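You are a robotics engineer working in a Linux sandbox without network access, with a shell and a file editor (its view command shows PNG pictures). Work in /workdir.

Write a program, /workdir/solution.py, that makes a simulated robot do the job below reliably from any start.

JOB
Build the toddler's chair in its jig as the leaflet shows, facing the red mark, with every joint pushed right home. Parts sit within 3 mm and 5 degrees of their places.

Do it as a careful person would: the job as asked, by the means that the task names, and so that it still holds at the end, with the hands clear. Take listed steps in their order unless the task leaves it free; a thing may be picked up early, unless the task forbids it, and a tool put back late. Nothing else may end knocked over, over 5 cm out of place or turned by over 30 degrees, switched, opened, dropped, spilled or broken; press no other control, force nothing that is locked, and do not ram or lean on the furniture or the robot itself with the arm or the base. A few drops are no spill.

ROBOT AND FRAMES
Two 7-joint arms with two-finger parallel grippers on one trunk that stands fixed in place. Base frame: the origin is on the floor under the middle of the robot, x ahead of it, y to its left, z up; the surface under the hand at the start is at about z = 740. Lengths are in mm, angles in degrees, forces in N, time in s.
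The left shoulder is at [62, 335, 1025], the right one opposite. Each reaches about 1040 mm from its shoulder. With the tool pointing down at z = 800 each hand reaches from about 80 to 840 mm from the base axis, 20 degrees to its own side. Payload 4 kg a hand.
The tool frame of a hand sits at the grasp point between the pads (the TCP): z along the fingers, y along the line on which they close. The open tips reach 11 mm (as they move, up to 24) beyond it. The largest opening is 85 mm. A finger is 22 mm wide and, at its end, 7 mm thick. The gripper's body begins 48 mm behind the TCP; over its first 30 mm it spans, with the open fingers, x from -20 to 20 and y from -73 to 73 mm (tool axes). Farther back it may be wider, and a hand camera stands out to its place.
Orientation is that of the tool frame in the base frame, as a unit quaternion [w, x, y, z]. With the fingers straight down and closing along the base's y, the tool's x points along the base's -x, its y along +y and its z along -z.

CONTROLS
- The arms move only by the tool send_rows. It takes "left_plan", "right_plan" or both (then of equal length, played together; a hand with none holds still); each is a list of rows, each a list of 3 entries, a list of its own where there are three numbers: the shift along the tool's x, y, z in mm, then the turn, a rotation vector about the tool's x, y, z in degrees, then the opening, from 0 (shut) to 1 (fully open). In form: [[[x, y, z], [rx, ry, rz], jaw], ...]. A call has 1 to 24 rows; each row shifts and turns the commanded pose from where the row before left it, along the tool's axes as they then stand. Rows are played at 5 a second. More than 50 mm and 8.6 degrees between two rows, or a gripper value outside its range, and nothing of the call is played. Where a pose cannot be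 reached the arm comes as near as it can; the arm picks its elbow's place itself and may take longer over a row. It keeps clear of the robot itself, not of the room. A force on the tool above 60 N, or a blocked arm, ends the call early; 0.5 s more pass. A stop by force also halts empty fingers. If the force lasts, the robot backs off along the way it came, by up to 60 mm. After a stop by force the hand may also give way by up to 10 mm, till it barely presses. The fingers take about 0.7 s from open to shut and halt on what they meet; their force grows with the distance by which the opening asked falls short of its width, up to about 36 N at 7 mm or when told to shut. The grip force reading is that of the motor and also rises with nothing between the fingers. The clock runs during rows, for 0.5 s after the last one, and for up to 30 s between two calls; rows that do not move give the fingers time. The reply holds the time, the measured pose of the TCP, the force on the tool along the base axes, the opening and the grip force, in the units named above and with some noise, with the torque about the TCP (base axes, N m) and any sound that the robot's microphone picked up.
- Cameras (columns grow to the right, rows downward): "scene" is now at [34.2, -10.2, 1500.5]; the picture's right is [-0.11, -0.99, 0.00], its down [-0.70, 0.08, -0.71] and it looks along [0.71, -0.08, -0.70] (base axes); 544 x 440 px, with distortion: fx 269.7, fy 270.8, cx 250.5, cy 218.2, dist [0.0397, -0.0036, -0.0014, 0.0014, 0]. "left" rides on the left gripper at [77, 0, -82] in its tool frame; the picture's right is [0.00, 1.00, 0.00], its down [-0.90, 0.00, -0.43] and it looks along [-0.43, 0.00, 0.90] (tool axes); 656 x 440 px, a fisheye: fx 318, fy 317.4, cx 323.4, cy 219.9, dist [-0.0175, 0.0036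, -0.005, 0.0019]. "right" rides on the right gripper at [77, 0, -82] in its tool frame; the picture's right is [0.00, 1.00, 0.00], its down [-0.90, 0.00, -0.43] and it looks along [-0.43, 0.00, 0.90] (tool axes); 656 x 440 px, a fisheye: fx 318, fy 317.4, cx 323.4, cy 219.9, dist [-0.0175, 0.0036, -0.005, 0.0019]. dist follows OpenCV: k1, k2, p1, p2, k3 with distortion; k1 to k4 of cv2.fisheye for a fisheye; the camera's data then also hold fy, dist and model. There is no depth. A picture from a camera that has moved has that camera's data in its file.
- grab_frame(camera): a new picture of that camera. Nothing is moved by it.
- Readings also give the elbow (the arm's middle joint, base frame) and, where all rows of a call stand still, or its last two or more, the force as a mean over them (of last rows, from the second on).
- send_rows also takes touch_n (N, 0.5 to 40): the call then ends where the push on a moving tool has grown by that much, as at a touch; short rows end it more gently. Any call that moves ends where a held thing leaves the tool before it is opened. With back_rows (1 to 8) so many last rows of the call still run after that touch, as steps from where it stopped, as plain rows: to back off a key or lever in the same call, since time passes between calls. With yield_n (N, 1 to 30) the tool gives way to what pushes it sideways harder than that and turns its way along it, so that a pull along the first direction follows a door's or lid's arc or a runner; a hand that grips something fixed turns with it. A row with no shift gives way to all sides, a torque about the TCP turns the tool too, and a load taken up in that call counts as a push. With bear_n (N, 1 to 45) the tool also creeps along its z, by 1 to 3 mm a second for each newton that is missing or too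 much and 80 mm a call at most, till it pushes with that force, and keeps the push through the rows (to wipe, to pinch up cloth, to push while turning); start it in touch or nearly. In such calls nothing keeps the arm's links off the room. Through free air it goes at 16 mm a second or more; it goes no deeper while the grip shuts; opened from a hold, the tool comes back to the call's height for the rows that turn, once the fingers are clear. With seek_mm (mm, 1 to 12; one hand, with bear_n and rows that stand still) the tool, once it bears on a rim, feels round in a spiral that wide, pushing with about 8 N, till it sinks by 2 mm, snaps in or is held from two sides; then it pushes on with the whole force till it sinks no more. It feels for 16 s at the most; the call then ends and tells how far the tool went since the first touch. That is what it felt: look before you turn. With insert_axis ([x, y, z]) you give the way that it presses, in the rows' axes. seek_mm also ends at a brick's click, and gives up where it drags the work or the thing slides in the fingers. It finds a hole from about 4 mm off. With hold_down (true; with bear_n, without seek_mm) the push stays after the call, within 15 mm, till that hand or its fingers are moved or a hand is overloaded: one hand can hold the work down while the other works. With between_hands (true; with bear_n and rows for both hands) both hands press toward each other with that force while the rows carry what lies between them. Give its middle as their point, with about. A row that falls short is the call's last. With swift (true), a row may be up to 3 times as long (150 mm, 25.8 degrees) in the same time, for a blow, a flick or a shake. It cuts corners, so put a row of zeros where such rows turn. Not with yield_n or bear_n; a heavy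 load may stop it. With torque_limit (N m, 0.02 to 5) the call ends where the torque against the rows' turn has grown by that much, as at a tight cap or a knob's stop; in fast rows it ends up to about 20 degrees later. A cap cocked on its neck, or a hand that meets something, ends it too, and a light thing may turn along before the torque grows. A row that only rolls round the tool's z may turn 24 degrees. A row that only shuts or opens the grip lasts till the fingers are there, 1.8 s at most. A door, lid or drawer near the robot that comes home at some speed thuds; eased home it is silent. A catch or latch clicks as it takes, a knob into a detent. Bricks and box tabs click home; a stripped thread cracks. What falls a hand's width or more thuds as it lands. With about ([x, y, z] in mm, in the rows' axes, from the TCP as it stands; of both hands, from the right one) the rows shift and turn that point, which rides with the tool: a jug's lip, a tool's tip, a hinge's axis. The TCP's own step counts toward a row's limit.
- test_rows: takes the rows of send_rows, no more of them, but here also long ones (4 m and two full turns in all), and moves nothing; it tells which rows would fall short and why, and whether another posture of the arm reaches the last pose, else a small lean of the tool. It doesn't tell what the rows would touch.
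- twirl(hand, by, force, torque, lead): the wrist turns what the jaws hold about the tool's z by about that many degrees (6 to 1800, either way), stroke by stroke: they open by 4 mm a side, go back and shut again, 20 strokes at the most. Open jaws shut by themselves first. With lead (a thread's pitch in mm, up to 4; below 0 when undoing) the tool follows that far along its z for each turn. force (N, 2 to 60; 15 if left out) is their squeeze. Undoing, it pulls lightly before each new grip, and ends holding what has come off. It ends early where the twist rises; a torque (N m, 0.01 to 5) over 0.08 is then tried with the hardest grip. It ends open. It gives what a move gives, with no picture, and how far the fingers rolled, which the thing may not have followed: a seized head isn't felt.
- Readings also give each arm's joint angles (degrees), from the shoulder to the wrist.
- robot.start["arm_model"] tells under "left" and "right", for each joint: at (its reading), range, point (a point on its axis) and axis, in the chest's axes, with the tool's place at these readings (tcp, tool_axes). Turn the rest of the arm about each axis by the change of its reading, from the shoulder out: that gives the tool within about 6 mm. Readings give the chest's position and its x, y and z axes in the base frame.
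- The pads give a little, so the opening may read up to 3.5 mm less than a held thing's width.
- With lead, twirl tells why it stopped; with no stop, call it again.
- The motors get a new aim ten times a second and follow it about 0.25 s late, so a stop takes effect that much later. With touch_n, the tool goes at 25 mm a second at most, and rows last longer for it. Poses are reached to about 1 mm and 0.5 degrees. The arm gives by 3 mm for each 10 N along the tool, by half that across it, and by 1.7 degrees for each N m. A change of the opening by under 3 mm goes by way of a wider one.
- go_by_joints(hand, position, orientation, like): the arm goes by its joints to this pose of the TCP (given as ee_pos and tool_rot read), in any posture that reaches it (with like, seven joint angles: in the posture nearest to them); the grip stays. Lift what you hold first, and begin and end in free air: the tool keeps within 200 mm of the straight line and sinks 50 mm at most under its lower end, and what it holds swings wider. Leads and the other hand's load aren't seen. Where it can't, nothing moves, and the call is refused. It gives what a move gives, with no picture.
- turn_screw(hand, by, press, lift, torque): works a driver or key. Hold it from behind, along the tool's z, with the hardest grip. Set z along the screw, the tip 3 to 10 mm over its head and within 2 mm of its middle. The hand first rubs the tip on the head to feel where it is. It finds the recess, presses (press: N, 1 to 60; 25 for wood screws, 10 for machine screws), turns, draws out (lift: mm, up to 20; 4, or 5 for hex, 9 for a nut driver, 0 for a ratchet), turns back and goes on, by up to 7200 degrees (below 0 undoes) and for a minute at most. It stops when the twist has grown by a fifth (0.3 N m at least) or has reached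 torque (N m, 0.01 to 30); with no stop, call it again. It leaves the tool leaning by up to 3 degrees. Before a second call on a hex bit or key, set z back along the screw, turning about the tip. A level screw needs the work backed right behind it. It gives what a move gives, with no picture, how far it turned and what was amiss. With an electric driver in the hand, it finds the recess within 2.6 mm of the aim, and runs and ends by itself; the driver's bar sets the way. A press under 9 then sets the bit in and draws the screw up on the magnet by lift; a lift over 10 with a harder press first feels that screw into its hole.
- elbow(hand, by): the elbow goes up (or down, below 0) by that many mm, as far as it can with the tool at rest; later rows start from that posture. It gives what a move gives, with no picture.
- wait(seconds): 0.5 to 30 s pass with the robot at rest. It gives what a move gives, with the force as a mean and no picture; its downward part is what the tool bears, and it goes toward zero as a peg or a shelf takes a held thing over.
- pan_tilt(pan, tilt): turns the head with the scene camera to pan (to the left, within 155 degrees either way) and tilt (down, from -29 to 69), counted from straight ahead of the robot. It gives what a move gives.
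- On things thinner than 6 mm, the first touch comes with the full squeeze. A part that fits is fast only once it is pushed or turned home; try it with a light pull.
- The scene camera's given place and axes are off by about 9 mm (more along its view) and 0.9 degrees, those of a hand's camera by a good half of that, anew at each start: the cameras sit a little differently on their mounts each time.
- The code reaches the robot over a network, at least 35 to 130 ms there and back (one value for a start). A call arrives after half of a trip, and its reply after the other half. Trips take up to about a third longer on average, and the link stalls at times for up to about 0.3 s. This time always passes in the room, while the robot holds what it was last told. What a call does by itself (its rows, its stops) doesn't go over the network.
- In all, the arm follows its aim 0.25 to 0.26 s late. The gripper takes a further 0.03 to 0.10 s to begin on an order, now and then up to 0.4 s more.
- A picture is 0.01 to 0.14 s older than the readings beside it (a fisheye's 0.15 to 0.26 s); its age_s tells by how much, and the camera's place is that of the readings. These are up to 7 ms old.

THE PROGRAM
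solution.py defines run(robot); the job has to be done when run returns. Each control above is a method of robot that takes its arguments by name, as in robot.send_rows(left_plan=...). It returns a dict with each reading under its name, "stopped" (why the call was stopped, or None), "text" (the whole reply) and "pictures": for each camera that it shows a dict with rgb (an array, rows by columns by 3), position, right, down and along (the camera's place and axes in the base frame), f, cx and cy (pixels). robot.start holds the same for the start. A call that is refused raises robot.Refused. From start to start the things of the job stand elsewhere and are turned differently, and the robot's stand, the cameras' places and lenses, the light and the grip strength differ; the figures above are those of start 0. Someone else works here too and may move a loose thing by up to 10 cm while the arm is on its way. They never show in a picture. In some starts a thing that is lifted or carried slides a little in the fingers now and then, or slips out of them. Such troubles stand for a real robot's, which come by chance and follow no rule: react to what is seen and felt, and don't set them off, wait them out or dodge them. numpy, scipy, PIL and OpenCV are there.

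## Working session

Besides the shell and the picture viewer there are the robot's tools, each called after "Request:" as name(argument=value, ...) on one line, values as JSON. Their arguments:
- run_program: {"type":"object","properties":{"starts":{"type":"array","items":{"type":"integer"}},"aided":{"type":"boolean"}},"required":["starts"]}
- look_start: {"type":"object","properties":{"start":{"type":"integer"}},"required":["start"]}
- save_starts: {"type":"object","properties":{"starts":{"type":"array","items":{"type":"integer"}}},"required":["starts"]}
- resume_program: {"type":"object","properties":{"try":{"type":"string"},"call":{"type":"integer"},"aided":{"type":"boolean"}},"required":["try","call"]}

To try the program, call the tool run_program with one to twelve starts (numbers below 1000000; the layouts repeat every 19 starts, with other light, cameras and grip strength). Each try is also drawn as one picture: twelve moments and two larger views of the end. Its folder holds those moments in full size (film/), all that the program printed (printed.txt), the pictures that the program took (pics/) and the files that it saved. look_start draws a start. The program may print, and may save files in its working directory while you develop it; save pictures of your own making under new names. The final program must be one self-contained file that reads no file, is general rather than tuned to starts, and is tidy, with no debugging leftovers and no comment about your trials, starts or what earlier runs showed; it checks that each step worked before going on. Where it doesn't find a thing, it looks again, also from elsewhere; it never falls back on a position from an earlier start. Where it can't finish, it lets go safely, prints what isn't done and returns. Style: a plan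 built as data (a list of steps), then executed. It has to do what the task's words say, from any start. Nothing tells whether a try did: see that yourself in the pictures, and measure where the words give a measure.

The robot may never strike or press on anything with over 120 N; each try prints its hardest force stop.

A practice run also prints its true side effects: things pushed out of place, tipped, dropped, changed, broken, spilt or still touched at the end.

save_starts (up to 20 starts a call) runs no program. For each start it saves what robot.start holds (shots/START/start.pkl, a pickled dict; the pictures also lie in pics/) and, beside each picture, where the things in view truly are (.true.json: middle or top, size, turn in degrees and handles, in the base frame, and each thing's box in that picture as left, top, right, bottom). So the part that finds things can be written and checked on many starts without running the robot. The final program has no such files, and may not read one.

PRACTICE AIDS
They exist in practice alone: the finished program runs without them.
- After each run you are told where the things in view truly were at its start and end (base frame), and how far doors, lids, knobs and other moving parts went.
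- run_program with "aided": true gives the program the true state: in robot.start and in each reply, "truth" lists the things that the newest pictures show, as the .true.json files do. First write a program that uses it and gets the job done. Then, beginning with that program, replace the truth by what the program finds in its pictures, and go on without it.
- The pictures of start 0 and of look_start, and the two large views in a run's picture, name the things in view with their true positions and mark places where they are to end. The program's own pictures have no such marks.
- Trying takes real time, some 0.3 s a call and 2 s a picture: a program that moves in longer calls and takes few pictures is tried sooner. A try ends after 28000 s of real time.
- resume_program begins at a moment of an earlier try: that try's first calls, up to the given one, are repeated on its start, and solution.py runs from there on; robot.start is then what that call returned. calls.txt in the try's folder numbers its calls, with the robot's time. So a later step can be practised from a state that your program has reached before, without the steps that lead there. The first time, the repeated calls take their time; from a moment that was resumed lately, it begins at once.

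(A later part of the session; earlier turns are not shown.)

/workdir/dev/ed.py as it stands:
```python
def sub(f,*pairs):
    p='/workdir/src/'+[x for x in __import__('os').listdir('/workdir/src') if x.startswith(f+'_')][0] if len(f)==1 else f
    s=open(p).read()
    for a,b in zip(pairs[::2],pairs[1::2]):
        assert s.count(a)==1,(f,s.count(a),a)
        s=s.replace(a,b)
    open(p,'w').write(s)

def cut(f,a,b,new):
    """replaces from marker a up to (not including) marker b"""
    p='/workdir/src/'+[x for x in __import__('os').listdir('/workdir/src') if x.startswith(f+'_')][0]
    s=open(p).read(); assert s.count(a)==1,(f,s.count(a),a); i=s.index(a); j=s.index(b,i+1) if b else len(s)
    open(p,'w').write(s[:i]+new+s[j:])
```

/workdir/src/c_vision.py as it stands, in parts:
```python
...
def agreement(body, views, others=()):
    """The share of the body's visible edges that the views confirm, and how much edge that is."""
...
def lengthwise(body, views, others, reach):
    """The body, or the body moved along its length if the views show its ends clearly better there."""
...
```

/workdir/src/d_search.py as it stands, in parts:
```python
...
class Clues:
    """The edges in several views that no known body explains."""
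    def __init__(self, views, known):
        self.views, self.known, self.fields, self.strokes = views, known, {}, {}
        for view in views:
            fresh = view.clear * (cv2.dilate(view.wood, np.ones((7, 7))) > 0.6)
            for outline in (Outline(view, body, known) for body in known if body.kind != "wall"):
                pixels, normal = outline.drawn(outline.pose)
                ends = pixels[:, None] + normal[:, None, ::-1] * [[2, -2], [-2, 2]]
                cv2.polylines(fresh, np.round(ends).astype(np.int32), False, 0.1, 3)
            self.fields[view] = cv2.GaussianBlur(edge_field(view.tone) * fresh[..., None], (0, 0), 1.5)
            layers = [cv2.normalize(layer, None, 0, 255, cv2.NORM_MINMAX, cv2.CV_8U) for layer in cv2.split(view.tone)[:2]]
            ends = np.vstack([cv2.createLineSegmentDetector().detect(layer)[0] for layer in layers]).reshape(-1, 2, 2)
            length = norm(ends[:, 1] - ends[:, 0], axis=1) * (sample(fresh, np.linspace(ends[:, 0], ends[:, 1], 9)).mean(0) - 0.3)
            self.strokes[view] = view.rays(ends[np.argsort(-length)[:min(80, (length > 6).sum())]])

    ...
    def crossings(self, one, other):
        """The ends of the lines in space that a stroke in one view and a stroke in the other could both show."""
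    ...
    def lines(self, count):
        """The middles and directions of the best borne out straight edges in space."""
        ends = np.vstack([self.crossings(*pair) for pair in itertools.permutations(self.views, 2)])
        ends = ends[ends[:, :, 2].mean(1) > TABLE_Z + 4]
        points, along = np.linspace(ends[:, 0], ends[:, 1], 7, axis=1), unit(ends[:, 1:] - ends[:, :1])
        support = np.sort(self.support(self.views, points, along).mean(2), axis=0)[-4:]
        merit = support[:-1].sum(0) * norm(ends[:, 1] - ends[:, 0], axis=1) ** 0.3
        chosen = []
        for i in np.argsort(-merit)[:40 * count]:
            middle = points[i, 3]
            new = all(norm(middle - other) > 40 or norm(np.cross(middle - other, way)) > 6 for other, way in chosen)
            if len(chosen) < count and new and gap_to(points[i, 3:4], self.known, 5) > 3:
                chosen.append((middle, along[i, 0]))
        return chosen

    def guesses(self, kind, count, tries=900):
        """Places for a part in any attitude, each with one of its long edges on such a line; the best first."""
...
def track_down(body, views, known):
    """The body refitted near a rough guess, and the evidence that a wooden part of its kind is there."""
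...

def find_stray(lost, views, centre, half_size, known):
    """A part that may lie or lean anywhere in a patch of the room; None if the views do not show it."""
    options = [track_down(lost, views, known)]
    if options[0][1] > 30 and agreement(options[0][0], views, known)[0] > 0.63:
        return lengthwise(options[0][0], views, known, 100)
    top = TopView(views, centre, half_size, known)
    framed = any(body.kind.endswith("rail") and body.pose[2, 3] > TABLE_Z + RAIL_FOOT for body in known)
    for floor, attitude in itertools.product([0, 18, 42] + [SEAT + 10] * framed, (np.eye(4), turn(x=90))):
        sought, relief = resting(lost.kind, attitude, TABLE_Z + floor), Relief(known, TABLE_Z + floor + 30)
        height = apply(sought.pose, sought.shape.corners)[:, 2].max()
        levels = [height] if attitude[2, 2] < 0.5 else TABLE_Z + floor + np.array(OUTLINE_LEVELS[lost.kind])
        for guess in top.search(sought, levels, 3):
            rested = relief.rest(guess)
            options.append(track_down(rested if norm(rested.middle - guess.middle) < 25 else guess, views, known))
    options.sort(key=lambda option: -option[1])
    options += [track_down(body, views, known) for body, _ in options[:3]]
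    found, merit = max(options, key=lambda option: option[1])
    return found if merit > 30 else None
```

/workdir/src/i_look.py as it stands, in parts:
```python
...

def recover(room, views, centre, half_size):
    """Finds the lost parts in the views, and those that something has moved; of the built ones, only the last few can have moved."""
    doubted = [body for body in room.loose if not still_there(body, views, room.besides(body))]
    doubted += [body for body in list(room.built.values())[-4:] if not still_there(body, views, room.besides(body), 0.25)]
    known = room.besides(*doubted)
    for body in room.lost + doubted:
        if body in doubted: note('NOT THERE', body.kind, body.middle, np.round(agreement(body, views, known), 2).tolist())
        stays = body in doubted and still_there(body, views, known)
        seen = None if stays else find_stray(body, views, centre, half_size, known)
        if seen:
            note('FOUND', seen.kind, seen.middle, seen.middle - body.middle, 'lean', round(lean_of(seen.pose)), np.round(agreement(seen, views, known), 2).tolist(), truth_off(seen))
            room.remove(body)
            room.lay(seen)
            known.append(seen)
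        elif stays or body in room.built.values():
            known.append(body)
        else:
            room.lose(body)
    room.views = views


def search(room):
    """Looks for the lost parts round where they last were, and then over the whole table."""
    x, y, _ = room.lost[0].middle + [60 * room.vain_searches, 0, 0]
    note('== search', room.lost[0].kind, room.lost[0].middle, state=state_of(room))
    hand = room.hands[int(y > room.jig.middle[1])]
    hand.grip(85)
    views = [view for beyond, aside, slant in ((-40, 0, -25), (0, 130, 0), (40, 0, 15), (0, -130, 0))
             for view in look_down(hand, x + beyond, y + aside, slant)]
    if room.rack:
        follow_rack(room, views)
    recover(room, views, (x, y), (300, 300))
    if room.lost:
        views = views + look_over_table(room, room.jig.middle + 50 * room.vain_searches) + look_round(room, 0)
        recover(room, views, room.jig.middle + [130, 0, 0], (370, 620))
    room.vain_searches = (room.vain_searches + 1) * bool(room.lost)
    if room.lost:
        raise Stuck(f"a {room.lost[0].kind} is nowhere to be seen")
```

```bash
cd /workdir && cat src/j_build.py
```

```text
# ---------------------------------------------------------------------------- building

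TOUCH_N, PUSH_N = 6.0, 9.0
SEEK = [(0, 0), (0, 0), (1.8, 0), (-1.8, 0), (0, 1.8), (0, -1.8)]


def reach_for(room, carry):
    """Brings the hand over the body and makes sure of its place."""
    hand, body, thought = carry.hand, carry.body, carry.body.pose
    note('==', carry.step.name, body.middle, cdesc(carry), state=state_of(room))
    hand.other.park()
    hand.travel(carry.pick.lookout)
    hand.grip(85)
    if body is room.rack:
        follow_rack(room, [hand.look()])
    else:
        review(room, body, hand.look())
    if room.lost or max(offset_of(body.pose, thought)) > 3:
        raise Trouble("the parts do not lie as they were last seen")
    carry.pick.tool = body.pose @ inverse(thought) @ carry.pick.tool


def close_in(hand, way):
    """Takes the open fingers to the approach's pose; False if they meet something on the way."""
    hand.grip(way.opening)
    hand.travel(way.entry)
    return not hand.line(way.tool, 5, touch_n=TOUCH_N) or offset_of(hand.tool, way.tool)[0] < 3


def shove(room, carry):
    """Slides the rack or a part over the table with the finger tips."""
    hand, body = carry.hand, carry.body
    offset = carry.put.entry.tool[:3, 3] - carry.pick.entry.tool[:3, 3]
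    reach_for(room, carry)
    if close_in(hand, carry.pick):
        hand.line(shift(*offset + 3 * unit(offset)) @ carry.pick.tool, 5, touch_n=12)
        note('slid', offset, off(hand.tool, shift(*offset) @ carry.pick.tool), hand.reading('ft_force'))
    hand.line(shift(*30 * UP - 3 * unit(offset)) @ hand.aim, 10)
    if body is room.rack:
        hand.travel(carry.put.lookout)
        follow_rack(room, [hand.look()], offset)
    else:
        body.pose = carry.step.place
        room.lose(body)


def pick_up(carry):
    """Grips the part and lifts it; where the fingers meet something else, they draw back."""
    hand, body, way = carry.hand, carry.body, carry.pick
    blocked = not close_in(hand, way)
    if not blocked:
        hand.hone(way.tool, 1.2)
        hand.grip(0)
    if blocked or not -4 < hand.opening - carry.grasp.width < 4 + norm(carry.skew) / 2:
        note('BAD GRIP', blocked, hand.opening, off(hand.tool, way.tool))
        hand.grip(way.opening)
        hand.line(way.entry.tool, 10)
        hand.travel(way.lookout)
        hand.room.misses.append(way.tool)
        hand.room.lose(body)
        raise Trouble(f"the fingers did not close on the {body.kind}")
    hand.load = body.at(inverse(carry.grasp.pose))
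    if not any(carry.skew):
        # The fingers centre and square the part between them; along the pads it stays where it was.
        miss = inverse(hand.tool) @ way.tool
        hand.load.pose = shift(*miss[:3, 3] * [1, 0, 1]) @ turn(y=turn_of(miss)[1]) @ hand.load.pose
    hand.room.remove(body)
    gripped = hand.opening
    if hand.line(shift(z=way.exit[2, 3] - way.tool[2, 3]) @ hand.aim, 5, touch_n=25):
        raise Trouble(f"the {body.kind} does not come free")
    if any(carry.skew): note('rolled', gripped, hand.opening)


def measure_load(hand, views):
    """The held part as the views show it; it may have slid or swung about the line on which the fingers close."""
    tool, bodies, thought = hand.tool, hand.room.bodies, hand.held
    pads = tool @ shift(z=12) @ turn(y=np.degrees(np.arctan2(tool[2, 0], tool[2, 2])))
    play = 0.1 if len(views) == 1 and thought.kind == "post" else 1.0
    options = [fit(thought, views, [0.15, 0.3, 3, 0.2, play, 0.2], bodies, about=pads)]
    for across, down, swing in ((0, 24, 3 * play), (3, 16, 30), (25, 6, 6)):
        slid = settle(thought, views, [across, 0, down, 0, swing, 0], bodies, pads, 1200)
        options.append(fit(slid, views, np.clip([across, 0, down, 0, swing, 0], 0.2, 3), bodies, about=pads))
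    shares = [agreement(option, views, bodies)[0] for option in options]
    merits = shares - np.array([0, 0.04, 0.1, 0.12])
    # A single view cannot tell small shifts along its rays, so those count for little.
    plain = options[int(np.argmax(merits[:2]))]
    for i, option in enumerate(options[2:], 2):
        pixels = [[view.project(apply(body.pose, body.shape.corners)) for view in views] for body in (plain, option)]
        if np.median(norm(np.subtract(*pixels), axis=2), axis=1).max() < 4:
            merits[i] -= 0.2
    seen = lengthwise(options[int(np.argmax(merits))], views, bodies, thought.shape.high[0] - 5)
    note('held', hand.opening, off(seen.pose, thought.pose), np.round(shares, 2).tolist(), truth_off(seen), held=(seen.kind, thought.pose, seen.pose))
    return seen


def board_offset(hand, step, views):
    """How far the hole in the board lies off the mortise under it, for a peg or a post."""
    boards = [body for body in hand.room.built.values() if body.kind == "board"]
    if step.kind not in ("peg", "post") or step.name == ASIDE or not boards:
        return np.zeros(3)
    mortise = step.place[:3, 3]
    board = min(boards, key=lambda body: norm(body.middle - mortise))
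    if len(views) > 1:
        others = [hand.held, *hand.room.besides(board)]
        seen = fit(settle(board, views, [4, 4, 0, 0, 0, 1.5], others), views, [2, 2, 0, 0, 0, 1], others)
        board.pose = lengthwise(seen, views, others, 100).pose
    holes = apply(board.pose, [[-HALF_PITCH, 0, 0], [HALF_PITCH, 0, 0]])
    offset = min((holes - mortise) * [1, 1, 0], key=norm)
    if norm(offset) > 8:
        hand.room.lose(board)
        raise Trouble("the board under it has shifted")
    return offset


def pass_rim(hand, sink, along):
    """Lowers a long part just past the rims of its two joints; False if it stays on them.

    An end that stands on its rim twists the hand, and is slid off before the other end can wedge.
    """
    across = np.cross(UP, along)
    idle = hand.reading("torque") @ across
    if hand.line(shift(z=-sink) @ hand.aim, 4, touch_n=PUSH_N):
        return False
    start, twist = hand.aim, hand.reading("torque") @ across - idle
    if abs(twist) < 0.11:
        return True
    for away, aside in ((1.3, 0), (2.6, 0), (1.3, 2), (1.3, -2), (-1.3, 0)):
        hand.line(shift(*away * np.sign(twist) * along + aside * across) @ start)
        note('CAUGHT', hand.load.kind, round(twist, 2), away, aside, round(hand.reading("torque") @ across - idle, 2), hand.reading('ft_force'))
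        if (hand.reading("torque") @ across - idle) / twist < 0.45:
            return True
    return False


def lower(hand, step, home, early, aside):
    """Takes the held part down from over its joint, which may be offset at first; tells whether it touched."""
    if norm(aside) > 1.5:
        note('aside', aside)
        if (hand.line(shift(z=-BOARD_HEIGHT) @ hand.aim, 4, touch_n=TOUCH_N)
                or hand.line(shift(*-aside) @ hand.aim, 2, touch_n=TOUCH_N)):
            return True
    past_rim = step.depth - 5 - (POST_HEIGHT - POST_SHOULDER) * (step.kind == "slat")
    if step.kind not in SQUARE and past_rim > early:
        if not pass_rim(hand, hand.tool[2, 3] - home[2, 3] - past_rim, step.place[:3, 0]):
            return True
    sink = hand.tool[2, 3] - home[2, 3] - (early if early > 1 else -10)
    return hand.line(shift(z=-sink) @ hand.aim, 4, touch_n=PUSH_N)


def set_in(hand, step, way):
    """Lowers the held part into its place; returns the approach and how far from home it still is.

    A part that stands on the rim is lifted and tried again. One that binds in its joint is left
    there to be pushed, since drawing it out would lift its neighbours.
    """
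    room = hand.room
    early = way.tool[2, 3] - way.entry.tool[2, 3] + step.depth + 6
    for failures, seek in enumerate(SEEK):
        hand.travel(way.lookout)
        views = [hand.look()]
        seen = measure_load(hand, views)
        if failures or max(np.divide(offset_of(seen.pose, hand.held.pose), [5, 2.5])) > 1:
            views += look_across(hand.other, seen.middle - 25 * UP)
            hand.other.park()
            seen = measure_load(hand, views)
        hand.load = seen.at(inverse(hand.tool) @ seen.pose)
        home = shift(*seek) @ step.place @ inverse(hand.load.pose)
        if max(offset_of(shift(z=early) @ home, way.tool)) > 4:
            way = put_approach(hand, step, Grasp(inverse(hand.load.pose), hand.opening), room.bodies)
            if way is None:
                raise Trouble(f"the {step.kind} has slid too far in the fingers")
            early = way.tool[2, 3] - home[2, 3]
        aside = board_offset(hand, step, views)
        entry = shift(*aside + (step.depth + 6) * UP) @ home
        hand.travel(hand.stance(entry) or way.entry)
        try:
            hand.hone(entry, 0.7)
            touched = lower(hand, step, home, early, aside)
        except Slipped:
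            note('SLIPPED at the place')
            return way, step.depth
        short = hand.tool[2, 3] - home[2, 3]
        note('in', touched, off(hand.tool, home), round(early, 1), hand.reading('ft_force'))
        if short < max(early + 4, step.depth - 7 - BOARD_HEIGHT * (norm(aside) > 0)):
            return way, short if touched else max(short, 3.0)
        hand.line(shift(z=entry[2, 3] - hand.tool[2, 3]) @ hand.tool, 5)
    raise Stuck(f"the {step.kind} does not go into its place")


def let_go(hand, step, way):
    """Opens the fingers and draws them off the part, which is then taken to lie at the step's place."""
    body, hand.load = part(step.kind, step.place), None
    hand.room.lay(body)
    hand.grip(way.opening)
    if hand.room.readings.get('heard'): note('HEARD', hand.room.readings['heard'])
    leave = way.exit[:3, 3] - way.tool[:3, 3]
    leave[2] = max(way.exit[2, 3] - hand.aim[2, 3], min(leave[2], 30))
    hand.line(shift(*leave) @ hand.aim, 10)
    return body


def push_for(hand, top, rise):
    """The stance over a spot from which the shut fingers can press on it, and their pose there; or None."""
    room, inward = hand.room, unit((shoulder_of(hand.side) - top) * [1, 1, 0])
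    probes, options = probes_of(hand_shape(0)), []
    for slant, heading, yaw in itertools.product(range(0, 60, 10), (0, -25, 25), range(0, 360, 30)):
        tool = turn(*slant * apply(turn(z=heading), np.cross(UP, inward))) @ turn(z=yaw) @ DOWN
        tips = apply(tool, box(11, 7, (finger_reach(0),) * 2))
        lowest = tips[tips[:, 2] < tips[:, 2].min() + 2]
        tool = shift(*top - [*lowest.mean(0)[:2], tips[:, 2].min()]) @ tool
        stance = hand.stance(shift(z=rise + 14) @ tool)
        gaps = (room.gap(apply(tool, probes) + z * UP, room.bodies, 8) for z in np.arange(6, rise + 20, 12))
        if stance and hand.stance(shift(z=-14) @ tool) and all(gap > 4 for gap in gaps):
            options.append((slant + abs(stance.joints - hand.joints).max() / 4, stance, tool))
    return min(options, key=lambda option: option[0])[1:] if options else None


def push_home(hand, body, seen):
    """Presses on a part's top, toward its higher end; returns how far from home it stays, or None."""
    slope = seen.pose[2, 0] * (body.kind not in SQUARE)
    for toward in (55, 18, 0) if abs(slope) > 0.03 else (0,):
        spot = body.middle + toward * np.sign(slope) * seen.pose[:3, 0] * [1, 1, 0]
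        column = spot + np.outer(np.arange(0, 120, 0.25), UP)
        rise = max(seen.middle[2] - body.middle[2], 0.0) + toward * abs(slope)
        push = push_for(hand, column[body.distance(column) < 0][-1], rise)
        if push:
            stance, tool = push
            hand.grip(0)
            hand.travel(stance)
            touched = hand.line(shift(z=-14) @ tool, 4, touch_n=PUSH_N)
            short = hand.tool[2, 3] - tool[2, 3]
            note('pushed', touched, round(slant_of(tool)), off(hand.tool, tool)[:3])
            hand.line(stance.tool, 10)
            return short
    note('NO PUSH')
    return None


def inspect(hand, body, lookout, rise):
    """Where a part that was set in really is, or None; it may stand up to rise short of home."""
    others, tilt = hand.room.besides(body), 4 + min(rise, 24) / 4
    hand.travel(lookout)
    hand.grip(85)
    views, seen, shares = [], None, [0.0]
    for look in (lambda: [hand.look()], lambda: look_across(hand, body.middle),
                 lambda: look_down(hand, *body.middle[:2], -20, body.middle[2] - 100)):
        views += look()
        raised = settle(body.at(shift(z=rise / 2) @ body.pose), views, [3, 3, 4 + rise / 2, tilt, tilt, 2],
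                        others, tries=700)
        options = [fit(body, views, [1, 1, 0.2, 0.1, 0.1, 0.5], others), fit(raised, views, [2] * 6, others)]
        shares = [agreement(option, views, others)[0] for option in options]
        seen = options[int(shares[1] > shares[0] + 0.05 and max(offset_of(options[1].pose, body.pose)) > 4.5)]
        seen = lengthwise(seen, views, others, 100)
        note('placed', off(seen.pose, body.pose), np.round(shares, 2).tolist(), truth_off(body), placed=(seen.kind, body.pose, seen.pose))
        if max(shares) > 0.45 and sits_at(seen, body):
            break
    return seen if max(shares) > 0.4 else None


def sits_at(seen, body):
    return norm(seen.middle - body.middle) < 2.8 and offset_of(seen.pose, body.pose)[1] < 4


def make_sure(hand, step, body, way, short):
    """Pushes home a part that was let go short of it; returns where it then is, or None if it is gone."""
    if step.kind == "peg" and step.name != ASIDE:
        # A seated peg looks much like its empty hole, so it is felt for.
        short = push_home(hand, body, body.at(shift(z=short) @ body.pose))
        if short is not None and short < 2.5:
            return body if short > -2.2 else None
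    seen = inspect(hand, body, way.lookout, max(short or 0.0, 0.0))
    for _ in range(3 * (step.name != ASIDE)):
        if seen is None or sits_at(seen, body) and (short or 0.0) < 2:
            break
        before, short = seen, push_home(hand, body, seen)
        if not sits_at(seen, body) or (short or 0.0) > 3:
            seen = inspect(hand, body, way.lookout, max(seen.middle[2] - body.middle[2], short or 0.0))
            if seen and max(offset_of(seen.pose, before.pose)) < 1.5:
                break
    if seen and step.name != ASIDE and sits_at(seen, body) and (short or 0.0) > 4:
        return body.at(shift(z=short) @ body.pose)
    return seen


def over_jig(room, body):
    return (abs(apply(inverse(room.jig.pose) @ body.pose, body.shape.skin)[:, :2]).max(1) < 125).any()


def carry_out(room, step):
    """Fetches a part for the step, sets it in, pushes it home and checks it."""
    parts = [body for body in room.loose if body.kind == step.kind]
    if not parts:
        room.lost.append(part(step.kind, step.place))
        raise Trouble(f"no {step.kind} is at hand")
    in_the_way = [body for body in parts if over_jig(room, body)]
    carry = Planner(room).carry(step, in_the_way or parts)
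    if not carry:
        room.lose((in_the_way or parts)[0])
        raise Stuck(f"no hand can bring a {step.kind} to its place")
    if carry.step.name == SHOVE:
        shove(room, carry)
        return
    hand = carry.hand
    reach_for(room, carry)
    pick_up(carry)
    way, short = set_in(hand, carry.step, carry.put)
    body = let_go(hand, carry.step, way)
    seen = make_sure(hand, carry.step, body, way, short)
    if seen is None:
        room.lose(body)
        raise Trouble(f"the {step.kind} is not where it was put")
    if not sits_at(seen, body):
        body.pose = seen.pose
        raise Trouble(f"the {step.kind} does not sit right")
    if carry.step.name == step.name:
        room.loose.remove(body)
        room.built[step.name] = body
        if step.kind == "board":
            body.pose = shift(z=body.middle[2] - seen.middle[2]) @ seen.pose


def ease_down(hand):
    """Lowers the held part onto whatever is under it and lets go."""
    start = hand.aim
    hand.line(shift(z=TABLE_Z - hand.held.middle[2]) @ start, 5, touch_n=TOUCH_N)
    body, hand.load = hand.held, None
    hand.room.lose(body)
    hand.grip(min(85.0, hand.opening + 20))
    hand.line(start)


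def empty_hands(room):
    """Sets aside whatever a hand still holds."""
    for hand in room.hands:
        if hand.load:
            grasp = Grasp(inverse(hand.load.pose), hand.opening)
            for stop in free_places(room, hand.held):
                way = put_approach(hand, stop, grasp, room.bodies)
                if way:
                    let_go(hand, stop, set_in(hand, stop, way)[0])
                    break
            else:
                ease_down(hand)


def put_rack_back(room):
    offset = room.rack_home[:3, 3] - room.rack.pose[:3, 3] if room.rack else np.zeros(3)
    if norm(offset) > 25:
        planner = Planner(room)
        carry = next(filter(None, (planner.shove(room.rack, share * offset) for share in (1, 0.85, 0.7))), None)
        if not carry:
            raise Stuck("no hand can put the rack back")
        shove(room, carry)
        if offset_of(room.rack.pose, room.rack_home)[0] > 25:
            raise Trouble("the rack is not back in its place")


def take_stock(room):
    """Counts as built the parts that were looked for and found to sit in their places."""
    for step, body in itertools.product(parts_of_plan(room), list(room.loose)):
        if step.name not in room.built and body.kind == step.kind and body in room.loose:
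            if any(sits_at(body, body.at(step.place @ symmetry)) for symmetry in symmetries(step.kind)):
                room.loose.remove(body)
                room.built[step.name] = body


def check_chair(room):
    """Looks the chair over; a part that is no longer in its place counts as lost."""
    views = look_round(room, SEAT)
    note('final', [(b.kind[:2], *np.round(agreement(b, views, room.besides(b)), 2).tolist()) for b in room.built.values()])
    for body in list(room.built.values()):
        if not still_there(body, views, room.besides(body), 0.2):
            room.lose(body)
    if room.lost:
        raise Stuck(f"a {room.lost[0].kind} is no longer in its place")
```

```bash
cd /workdir && cat dev/rec.py dev/mk.py dev/ed.py dev/h.py dev/t20.py dev/t16.py dev/ins.py
```

```text
import pickle, time, traceback
_run = run
class _Rec:
    def __init__(s, robot):
        s._r=robot; s.start=robot.start; s.Refused=robot.Refused; s.log=[('start',{},s.lean(robot.start))]; s.t=0; s.by=collections.Counter()
    def lean(s,r):
        r=dict(r); r['pictures']={c:{k:v for k,v in p.items() if k!='rgb'} for c,p in r.get('pictures',{}).items()}; return r
    def __getattr__(s,n):
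        def f(**kw):
            t=time.time(); r=getattr(s._r,n)(**kw); s.t+=time.time()-t; s.by[n]+=time.time()-t; s.log.append((n,kw,s.lean(r))); return r
        return f
NOTES=[]; LOG=open('notes.txt','w')
def note(*a, **k):
    if a:
        print(f'[{len(REC.log)-1}]', *a, file=LOG, flush=True)
        if a[0].startswith('TROUBLE'): print(f'[{len(REC.log)-1}]', *a)
    if k: NOTES.append((len(REC.log)-1,k))
def run(robot):
    global REC
    np.set_printoptions(precision=1,suppress=True,linewidth=160)
    REC=_Rec(robot); t=time.time()
    try: _run(REC)
    except Exception: print(traceback.format_exc(limit=-3)); print(traceback.format_exc(),file=LOG,flush=True)
    finally:
        pickle.dump(REC.log,open('log.pkl','wb')); pickle.dump(NOTES,open('notes.pkl','wb'))
        print('real',round(time.time()-t),{k:round(v) for k,v in REC.by.items()},'cpu',round(time.process_time()),'MB',__import__('resource').getrusage(0).ru_maxrss//1000,file=LOG,flush=True)

def off(a, b):
    return np.r_[a[:3, 3] - b[:3, 3], b[:3,:3] @ turn_of(inverse(b) @ a)]
def truth_off(body):
    T = [r['truth'] for n, kw, r in REC.log if r.get('truth')]
    T = [t for t in (T[-1] if T else []) if body.kind.split()[0] in t['name']]
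    if not T: return ''
    t = min(T, key=lambda t: norm(t['centre'] - body.middle))
    return f"true {t['centre'] - body.middle} tilt {t['tilt']}"
def cdesc(c): return f"{c.hand.name[0]} s{slant_of(c.pick.tool):.0f}/{slant_of(c.put.tool):.0f} r{c.skew[0]},{c.skew[1]} g{c.grasp.cost} e{c.put.tool[2,3]-(c.step.place@c.grasp.pose)[2,3]:.0f}"
def state_of(room):
    return dict(bodies=[(b.kind, b.pose.tolist(), b in room.loose) for b in room.bodies], mounts=[h.mount.error.tolist() for h in room.hands], built={n: room.bodies.index(b) for n, b in room.built.items()}, lost=[(b.kind, b.pose.tolist()) for b in room.lost], holders=[(b.kind, b.pose.tolist()) for b in room.holders], rack_home=room.rack and room.rack_home.tolist())
def start(room):
    if not RESUME: return survey(room)
    room.bodies = [part(k, np.array(p)) for k, p, l in RESUME['bodies']]
    room.loose = [b for b, x in zip(room.bodies, RESUME['bodies']) if x[2]]
    room.jig = room.bodies[0]
    room.built = {n: room.bodies[i] for n, i in RESUME['built'].items()} if 'built' in RESUME else dict(zip([s.name for s in PLAN], [b for b in room.besides(*room.loose) if b.kind in HOLDS]))
    room.lost, room.holders = ([part(k, np.array(p)) for k, p in RESUME.get(key, [])] for key in ('lost', 'holders'))
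    room.rack = next(b for b in room.bodies if b.kind == 'rack'); room.rack_home = np.array(RESUME.get('rack_home', room.rack.pose))
    for h, m in zip(room.hands, RESUME['mounts']): h.mount.error = np.array(m)

_swing = Hand.swing
_rng = np.random.default_rng()
def _torture(self, stance):
    if self.load and _rng.random() < TORTURE * min(1, norm(stance.tool[:3, 3] - self.tool[:3, 3]) / 400):
        mid = self.joints + _rng.random() * (stance.joints - self.joints)
        tool = arm_at(self.side, mid)[0]
        if tool[0, 3] > self.room.jig.middle[0] - 60 - 60 * (self.load.kind not in SQUARE):
            with contextlib.suppress(Refused): _swing(self, Stance(tool, mid))
            fallen, self.load = self.held, None
            self.grip(min(85, self.opening + 7)); self.grip(0)
            note('let fall', fallen.kind, fallen.middle)
            raise Slipped(fallen)
    _swing(self, stance)
Hand.swing = _torture
"""mk.py [run_dir step_name_or_index] builds a dev solution.py"""
import sys,glob,pickle
s=''.join(open(f).read() for f in sorted(glob.glob('/workdir/src/[a-y]_*.py')))
res=None
if len(sys.argv)>1:
    N=[(c,k['state']) for c,k in pickle.load(open(sys.argv[1]+'/notes.pkl','rb')) if 'state' in k]
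    c,res=[x for x in N if x[0]<=int(sys.argv[2])][-1]; print('state of call',c)
open('/workdir/solution.py','w').write(s+open('/workdir/dev/rec.py').read()+f'\nTORTURE={__import__("os").environ.get("TORTURE",0)}\nRESUME={res!r}\n')
def sub(f,*pairs):
    p='/workdir/src/'+[x for x in __import__('os').listdir('/workdir/src') if x.startswith(f+'_')][0] if len(f)==1 else f
    s=open(p).read()
    for a,b in zip(pairs[::2],pairs[1::2]):
        assert s.count(a)==1,(f,s.count(a),a)
        s=s.replace(a,b)
    open(p,'w').write(s)

def cut(f,a,b,new):
    """replaces from marker a up to (not including) marker b"""
    p='/workdir/src/'+[x for x in __import__('os').listdir('/workdir/src') if x.startswith(f+'_')][0]
    s=open(p).read(); assert s.count(a)==1,(f,s.count(a),a); i=s.index(a); j=s.index(b,i+1) if b else len(s)
    open(p,'w').write(s[:i]+new+s[j:])
import glob,pickle,time,sys,os
for f in sorted(glob.glob('/workdir/src/[a-y]_*.py')): exec(compile(open(f).read(),f,'exec'))
exec(open('/workdir/dev/mont.py').read())
np.set_printoptions(precision=2,suppress=True,linewidth=160)
def tool_of(r,h):
    q=r[h+'_tool_rot'];T=shift(*r[h+'_ee_pos']);T[:3,:3]=Rotation.from_quat([*q[1:],q[0]]).as_matrix();return T
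def load_views(path,mounts):
    V=[];last=None
    for n,kw,r in pickle.load(open(path,'rb')):
        if 'time_s' in r: last=r
        if n=='start': continue
        for c,p in r.get('pictures',{}).items():
            if c=='scene': continue
            v=View(p,mounts[c],tool_of(last,c),last[c+'_opening']); v.hand=c; v.reading=last; v.truth=r.get('truth'); V.append(v)
    return V
def overlay(v,bodies,zoom=3,crop=True,others=(),size=None):
    im=cv2.resize(v.rgb,None,fx=zoom,fy=zoom,interpolation=cv2.INTER_CUBIC);A=[]
    for b in bodies:
        o=Outline(v,b,[x for x in [*bodies,*others] if x is not b])
        if not len(o.points): continue
        px,_=o.drawn(b.pose);px=(px+.5)*zoom-.5;A.append(px)
        for p,c in zip(px,o.contour): cv2.circle(im,(int(round(p[0])),int(round(p[1]))),1 if zoom>1.5 else 0,(0,255,255) if c else (255,0,255),-1)
    if crop and A:
        A=np.vstack(A);lo=np.maximum(A.min(0)-8*zoom,0).astype(int);hi=(A.max(0)+8*zoom).astype(int);im=im[lo[1]:hi[1],lo[0]:hi[0]]
        if im.shape[0]>im.shape[1]: im=np.rot90(im)
    if size:
        k=min(size[0]/im.shape[1],size[1]/im.shape[0]); im=cv2.resize(np.ascontiguousarray(im),None,fx=k,fy=k,interpolation=cv2.INTER_AREA)
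    return im
def B(kind,x,y,z,yaw): return Body(kind,SHAPES[kind],shift(x,y,z)@turn(z=yaw))
def desc(b): return f"{b.kind} {b.pose[:3,3]} yaw {np.degrees(np.arctan2(b.pose[1,0],b.pose[0,0])):.2f} lean {lean_of(b.pose):.2f}"
def dimfit(make,d0,pose,views,others=(),spread=(3,3,0,0,0,2),its=4):
    """fits dimensions by moving the sampled edge points with the nearest corners"""
    from scipy.optimize import minimize
    d=np.array(d0,float);b=Body('x',Shape(make(*d)),pose)
    def sc(d,b):
        bb=Body('x',Shape(make(*d)),b.pose);bb=fit(bb,views,spread,others,reaches=(2,2));return agreement(bb,views,others)[0],bb
    best,b=sc(d,b)
    for st in (1,0.5,0.25)[:its]:
        for i in range(len(d)):
            for sg in (1,-1):
                moved=False
                while True:
                    e=d.copy();e[i]+=sg*st;s,bb=sc(e,b)
                    if s>best: best,b,d,moved=s,bb,e,True
                    else: break
                if moved: break
    print('dims',d,'score',round(best,3),desc(b));return b
import json
NAMES={'slotted leg':'leg','plain rail':'plain rail','pinned rail':'pinned rail','seat board':'board','square peg':'peg','grooved post':'post'}
def truth_bodies(things): return [B(NAMES[t['name']],*t['centre'][:2],t['foot_top_z'][0],t['yaw']) for t in things]
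def start_truth(s):
    seen={}
    for f in glob.glob(f'/workdir/shots/{s}/pics/*.true.json'):
        for t in json.load(open(f))['things']: seen[(t['name'],tuple(t['centre']))]=t
    return truth_bodies(seen.values())
def start_views(s):
    st=pickle.load(open(f'/workdir/shots/{s}/start.pkl','rb'))
    return [View(st['pictures'][h],Mount(),tool_of(st,h),85) for h in ('left','right')]
def load_run(d,mounts=None):
    """log, views (each with .call) of a recorded try"""
    mounts=mounts or {'left':Mount(),'right':Mount()}
    L=pickle.load(open(d+'/log.pkl','rb'));files={c:sorted(glob.glob(f'{d}/pics/*_{c}.png'),key=lambda f:int(os.path.basename(f).split('_')[0])) for c in ('left','right','scene')}
    V=[]
    for i,(n,kw,r) in enumerate(L):
        if 'time_s' in r: last=r
        for c,p in r.get('pictures',{}).items():
            f=files[c].pop(0)
            if c=='scene': continue
            p=dict(p,rgb=cv2.imread(f)[...,::-1].copy())
            v=View(p,mounts[c],tool_of(last,c),min(85,max(0,last[c+'_opening']))); v.hand=c; v.reading=last; v.truth=r.get('truth'); v.call=i; v.tool=tool_of(last,c); V.append(v)
    return L,V,mounts
def load_cal(s):
    cal=pickle.load(open('/workdir/tmp/cal.pkl','rb'))
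    d=[d for d in cal if d.endswith(f'start{s}')][0]
    L,V,M=load_run('/workdir/'+d)
    for h in M: M[h].error=cal[d][1][h]
    return L,V,Body('jig',SHAPES['jig'],cal[d][0])
DEBUG=False
def fake_room(s):
    class R: pass
    r=R(); r.start=pickle.load(open(f'/workdir/shots/{s}/start.pkl','rb')); room=Room(r)
    room.bodies=[part(k,p) for k,p in pickle.load(open(f'/workdir/tmp/kit{s}.pkl','rb'))]
    room.jig=jig=room.bodies[0]; T=start_truth(s)
    if s in (6,14): room.bodies=[b for b in room.bodies if b.kind!='leaflet']+[part('leaflet',jig.pose@shift(280,200))]
    for b in room.bodies:
        if b.kind=='post': b.pose=min(T,key=lambda x:norm(x.middle-b.middle)).pose
    room.loose=[b for b in room.bodies if b.kind in HOLDS]
    return room,parts_of_plan(room)
def cdesc(c): return f"{c.hand.name[0]} s{slant_of(c.pick.tool):.0f}/{slant_of(c.put.tool):.0f} r{c.skew[0]},{c.skew[1]} g{c.grasp.cost} e{c.put.tool[2,3]-(c.step.place@c.grasp.pose)[2,3]:.0f}"
def plan_view(bodies,k=0.5,marks=()):
    im=np.full((int(850*k),int(1300*k),3),255,np.uint8)
    P=lambda p:np.stack([(600-p[...,1])*k,(1130-p[...,0])*k],-1).astype(np.int32)
    for b in bodies:
        for pc in b.shape.pieces: cv2.polylines(im,[cv2.convexHull(P(apply(b.pose,pc)))],True,(200,100,0) if b.kind in HOLDS else (0,0,160),1)
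    for sd in (1,-1): cv2.circle(im,tuple(map(int,P(shoulder_of(sd)))),int(728*k),(0,200,0),1)
    for m in marks: cv2.circle(im,tuple(map(int,P(np.array(m)))),5,(255,0,0),-1)
    return im
def load(d):
    L,V,M=load_run(d); N=[(c,k['state']) for c,k in pickle.load(open(d+'/notes.pkl','rb')) if 'state' in k]
    M['right'].error=np.array(N[-1][1]['mounts'][0]);M['left'].error=np.array(N[-1][1]['mounts'][1])
    return L,{v.call:v for v in V},N
NAMES.update({'ladder slat':'slat','arched top rail':'top rail'})
def room_at(L,N,call):
    class R: pass
    r=R(); r.start=[x[2] for x in L[:call+1] if 'time_s' in x[2]][-1]; room=Room(r)
    st=[s for c,s in N if c<=call][-1]
    room.bodies=[part(k,np.array(p)) for k,p,l in st['bodies']]; room.loose=[b for b,x in zip(room.bodies,st['bodies']) if x[2] is True]; room.jig=room.bodies[0]
    for h,m in zip(room.hands,st['mounts']): h.mount.error=np.array(m)
    room.built={n:room.bodies[i] for n,i in st.get('built',{}).items()}; room.holders=[part(k,np.array(p)) for k,p in st.get('holders',[])]; room.rack=next((b for b in room.bodies if b.kind=='rack'),None)
    return room,parts_of_plan(room)
def note(*a,**k): print(*a)
def off(a, b): return np.r_[a[:3, 3] - b[:3, 3], b[:3,:3] @ turn_of(inverse(b) @ a)]
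def drop_case(n,kinds=None):
    global STATES
    if 'STATES' not in globals(): STATES=pickle.load(open('/workdir/tmp/states.pkl','rb'))
    g=np.random.default_rng(n); s=n%19; k=g.choice([i for i,st in enumerate(PLAN) if not kinds or st.kind in kinds])
    room,steps=fake_room(s); bs,i,H=STATES[s][k]
    room.bodies=[part(a,p) for a,p,l in bs]; room.loose=[b for b,x in zip(room.bodies,bs) if x[2]]; room.jig=room.bodies[0]; room.holders=[part(*h) for h in H]
    room.built=dict(enumerate(b for b in room.besides(*room.loose) if b.kind in HOLDS))
    b=room.bodies[i]; st=steps[k]; room.remove(b); R=Relief(room.bodies,2000)
    while True:
        share=0 if g.random()<0.5 else g.random()
        xy=(b.middle+share*(part(st.kind,st.place).middle-b.middle))[:2]+g.normal(0,70 if b.kind in SQUARE else 35,2)
        yaw=g.uniform(0,360) if b.kind in SQUARE else np.degrees(np.arctan2(b.pose[1,0],b.pose[0,0]))+g.normal(0,20)
        roll=0 if b.kind=='board' or 'rail' in b.kind and g.random()<0.4 else g.choice([90,-90])
        att=turn(z=yaw)@turn(x=roll)@turn(z=90*g.integers(4)*(b.kind in SQUARE))
        c=resting(b.kind,att,TABLE_Z); c.pose=shift(*xy)@c.pose; d=R.rest(c)
        tilt=norm(turn_of(inverse(c.pose)@d.pose))
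        if tilt<(30 if b.kind!='peg' else 22) and xy[0]>room.jig.middle[0]-170 and d.middle[2]<935: break
    room.lay(d); return room,st,d,tilt
def notes_of(d,key): return {c:k[key] for c,k in pickle.load(open(d+'/notes.pkl','rb')) if key in k}
def calls(L,a,b):
    for i in range(a,b+1):
        n,kw,r=L[i]; h=kw.get('hand') or kw.get('camera') or ('left' if 'left_plan' in kw else 'right')
        if 'time_s' in r and n!='grab_frame': print(i,n[:7],h[0],round(r['time_s']),np.round(r[h+'_ee_pos']),'F',r[h+'_ft_force'],'T',r[h+'_torque'],'op',r[h+'_opening'],(r['stopped'] or '')[:70],r.get('heard') or '')
__name__='x'
exec(open('dev/t13.py').read())
for d in sys.argv[1:]:
    d,_,only=d.partition(':')
    for c,room,lost,views in cases(d):
        if only and str(c) not in only.split(','): continue
        T=true_of(lost.kind,views,room)
        if not T: continue
        vs=views if os.environ.get('ALL') else views[:4]
        t=time.time(); C=Clues(vs,room.bodies); t1=time.time(); G=C.guesses(lost.kind,10); t2=time.time()
        R=[track_down(g,vs,room.bodies) for g in G]; t3=time.time()
        e=lambda b:round(min(norm(b.middle-x['centre']) for x in T))
        b,m=max(R,key=lambda r:r[1])
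        print(d[5:],c,lost.kind,T[0]['tilt'],'guess',[e(g) for g in G],'->',[e(r[0]) for r in R],'best',e(b),round(max(m,-1)),round(agreement(b,vs,room.bodies)[0],2),f'{t1-t:.0f} {t2-t1:.0f} {t3-t2:.0f}s',flush=True)
        if only:
            ims=[]
            for v in vs[:6]:
                im=overlay(v,[b],1,False,room.bodies).copy()
                for a in C.strokes[v]: p=v.project(v.eye+100*a).round().astype(int); cv2.line(im,tuple(p[0]),tuple(p[1]),(0,255,0),1)
                ims.append(im)
            mont(ims,2)
"""replays measure_load"""
exec(open('dev/h.py').read())
def truth_off(b): return ''
def note(*a,**k):
    global last; last=a
E=[]
for d in sys.argv[1:]:
    L,V,N=load(d)
    for c,(kind,thought,seen) in notes_of(d,'held').items():
        if c not in V: continue
        room,steps=room_at(L,N,c); v=V[c]; hand=[h for h in room.hands if h.name==v.hand][0]
        room.bodies=[b for b in room.bodies if b not in room.loose]
        hand.load=part(kind,inverse(hand.tool)@thought); b=measure_load(hand,[v])
        T=[t for t in v.truth or [] if NAMES.get(t['name'])==kind and norm(t['centre']-b.middle)<30]
        if T: E.append(T[0]['centre']-b.middle)
        if kind in('slat','top rail') or T and norm(E[-1])>2.5: print(d[-7:],c,kind,'cam',round(hand.tool[2,0],1),*last[2:4],T and E[-1].round(1))
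print(np.sqrt(np.mean(np.square(E),0)),len(E))
import sys,re,glob
for d in sys.argv[1:]:
    out=[];cur=None
    for l in open(d+'/notes.txt'):
        m=re.match(r'\[(\d+)\] == (.*?) \[',l)
        if m: cur=[m[1],m[2]];out.append(cur)
        m=re.match(r'\[(\d+)\] (in|pushed|caught) (\w+)( \d+)? \[(.*?)\]( [\d.]+)?',l)
        if m:
            v=list(map(float,m[5].split())); cur.append(f"{m[2][0]}{v[2]-float(m[6] or 0):.0f}")
    print(d[-7:],'; '.join(' '.join(c) for c in out if any(x[0]=='c' or abs(float(x[1:]))>2.5 for x in c[2:])))
```

```bash
cd /workdir && cat dev/t13.py dev/t18.py; ls runs | tr '\n' ' '; du -sh runs; df -h /workdir | tail -1; free -m
```

```text
"""re-runs the searches of recorded tries"""
exec(open('dev/h.py').read())
import re
def cases(d):
    L,V,N=load(d); lines=[re.match(r'\[(\d+)\] (.*)',l) for l in open(d+'/notes.txt')]; lines=[(int(m[1]),m[2]) for m in lines if m]
    for i,(c,t) in enumerate(lines):
        if t.startswith('== search'):
            c1=next((c2 for c2,t2 in lines[i+1:] if t2.startswith(('==','TROUBLE'))),len(L))
            room,steps=room_at(L,N,c); st=[s for cc,s in N if cc<=c][-1]
            views=[V[k] for k in V if c<k<=c1]
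            if st['lost'] and views: yield c,room,part(st['lost'][0][0],np.array(st['lost'][0][1])),views
def true_of(kind,views,room):
    T={tuple(np.round(t['centre'])):t for v in views for t in v.truth or [] if NAMES.get(t['name'])==kind}
    return [t for t in T.values() if all(norm(t['centre']-b.middle)>6 for b in room.bodies if b.kind==kind)]
if __name__=='__main__':
  for d in sys.argv[1:]:
    d,_,only=d.partition(':')
    for c,room,lost,views in cases(d):
        if only and int(only)!=c: continue
        t=time.time(); b=find_stray(lost,views[:4],lost.middle,(300,300),room.bodies); w=''
        if b is None and len(views)>4: b=find_stray(lost,views,room.jig.middle+[130,0,0],(370,620),room.bodies); w='wide'
        T=true_of(lost.kind,views,room)
        print(d[5:],c,lost.kind,len(views),w,'true',[(np.round(t['centre']).tolist(),t['tilt']) for t in T[:1]],'err',b and T and (b.middle-T[0]['centre']).round(1),b and (round(lean_of(b.pose)),np.round(agreement(b,views,room.bodies),2).tolist()),f'{time.time()-t:.0f}s',flush=True)
        if only: mont([overlay(v,[b] if b else [],1,False,room.bodies) for v in views[:6]],3)
"""collects all recorded searches into tmp/strays/*.pkl"""
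__name__='x'
exec(open('dev/t13.py').read())
os.makedirs('tmp/strays',exist_ok=True)
for d in sys.argv[1:]:
  if not os.path.exists(d+'/notes.pkl') or '== search' not in open(d+'/notes.txt').read(): continue
  try:
    for c,room,lost,views in cases(d):
        T=true_of(lost.kind,views,room)
        print(d[5:],c,lost.kind,len(views),[(np.round(t['centre']).tolist(),t['tilt']) for t in T])
  except Exception as e: print(d,repr(e))
002_start0 003_start0 004_start0 005_start0 006_start0 007_start0 007_start13 008_start1 008_start2 008_start3 008_start4 008_start5 008_start6 008_start7 008_start8 008_start9 009_start10 009_start11 009_start12 009_start14 009_start15 009_start16 009_start17 009_start18 010_start16 010_start18 011_start18 012_start18 013_start16 013_start3 014_start16 015_start16 016_start16 017_start0 017_start14 017_start18 017_start3 018_start14 019_start14 020_start0 020_start14 020_start18 020_start3 021_start3 022_start1 022_start10 022_start14 022_start2 022_start4 022_start5 022_start6 022_start7 022_start8 022_start9 023_start10 023_start11 023_start12 023_start13 023_start15 023_start7 1.5G	runs
/dev/vda        252G  3.0G   79G   4% /
               total        used        free      shared  buff/cache   available
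Mem:            3984         345        3351          13         516        3639
Swap:              0           0           0
```

```bash
cd /workdir && cp -r src tmp/src_bak3 && export OMP_NUM_THREADS=1 && python - <<'E'
exec(open('dev/ed.py').read())
cut('d','def find_stray(',None,'''def find_stray(lost, views, known):
    """A part that may stand, lie or lean anywhere; None if the views do not show it."""
    options = [track_down(lost, views, known)]
    if options[0][1] < 30 or agreement(options[0][0], views, known)[0] < 0.63:
        options += [track_down(guess, views, known) for guess in Clues(views, known).guesses(lost.kind, 10)]
        options.sort(key=lambda option: -option[1])
        options += [track_down(body, views, known) for body, _ in options[:3]]
    found, merit = max(options, key=lambda option: option[1])
    return lengthwise(found, views, known, 100) if merit > 30 else None


''')
sub('d','''            ends = np.vstack([cv2.createLineSegmentDetector().detect(layer)[0] for layer in layers]).reshape(-1, 2, 2)
''','''            found = [cv2.createLineSegmentDetector().detect(layer)[0] for layer in layers]
            ends = np.vstack([np.zeros((1, 1, 4))] + [lines for lines in found if lines is not None]).reshape(-1, 2, 2)
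''','''        ends = np.vstack([self.crossings(*pair) for pair in itertools.permutations(self.views, 2)])
''','''        ends = np.vstack([np.zeros((0, 2, 3))] + [self.crossings(*pair) for pair in itertools.permutations(self.views, 2)])
''')
sub('i','def recover(room, views, centre, half_size):','def recover(room, views):','find_stray(body, views, centre, half_size, known)','find_stray(body, views, known)','recover(room, views, (x, y), (300, 300))','recover(room, views)','recover(room, views, room.jig.middle + [130, 0, 0], (370, 620))','recover(room, views)')
sub('dev/t13.py','find_stray(lost,views[:4],lost.middle,(300,300),room.bodies)','find_stray(lost,views[:4],room.bodies)','find_stray(lost,views,room.jig.middle+[130,0,0],(370,620),room.bodies)','find_stray(lost,views,room.bodies)')
E
(python dev/t13.py runs/017* runs/020* runs/018* runs/019* > tmp/o1.txt 2>&1 &) ; python dev/t13.py runs/022_start{1,2,4,5,6,8,9,14} runs/023* > tmp/o2.txt 2>&1; sleep 20; cat tmp/o1.txt tmp/o2.txt
```

```text
Still running in the background as job /tmp/bash_jobs.1000/6c7f5e56e9b4 (pid 26017).
```

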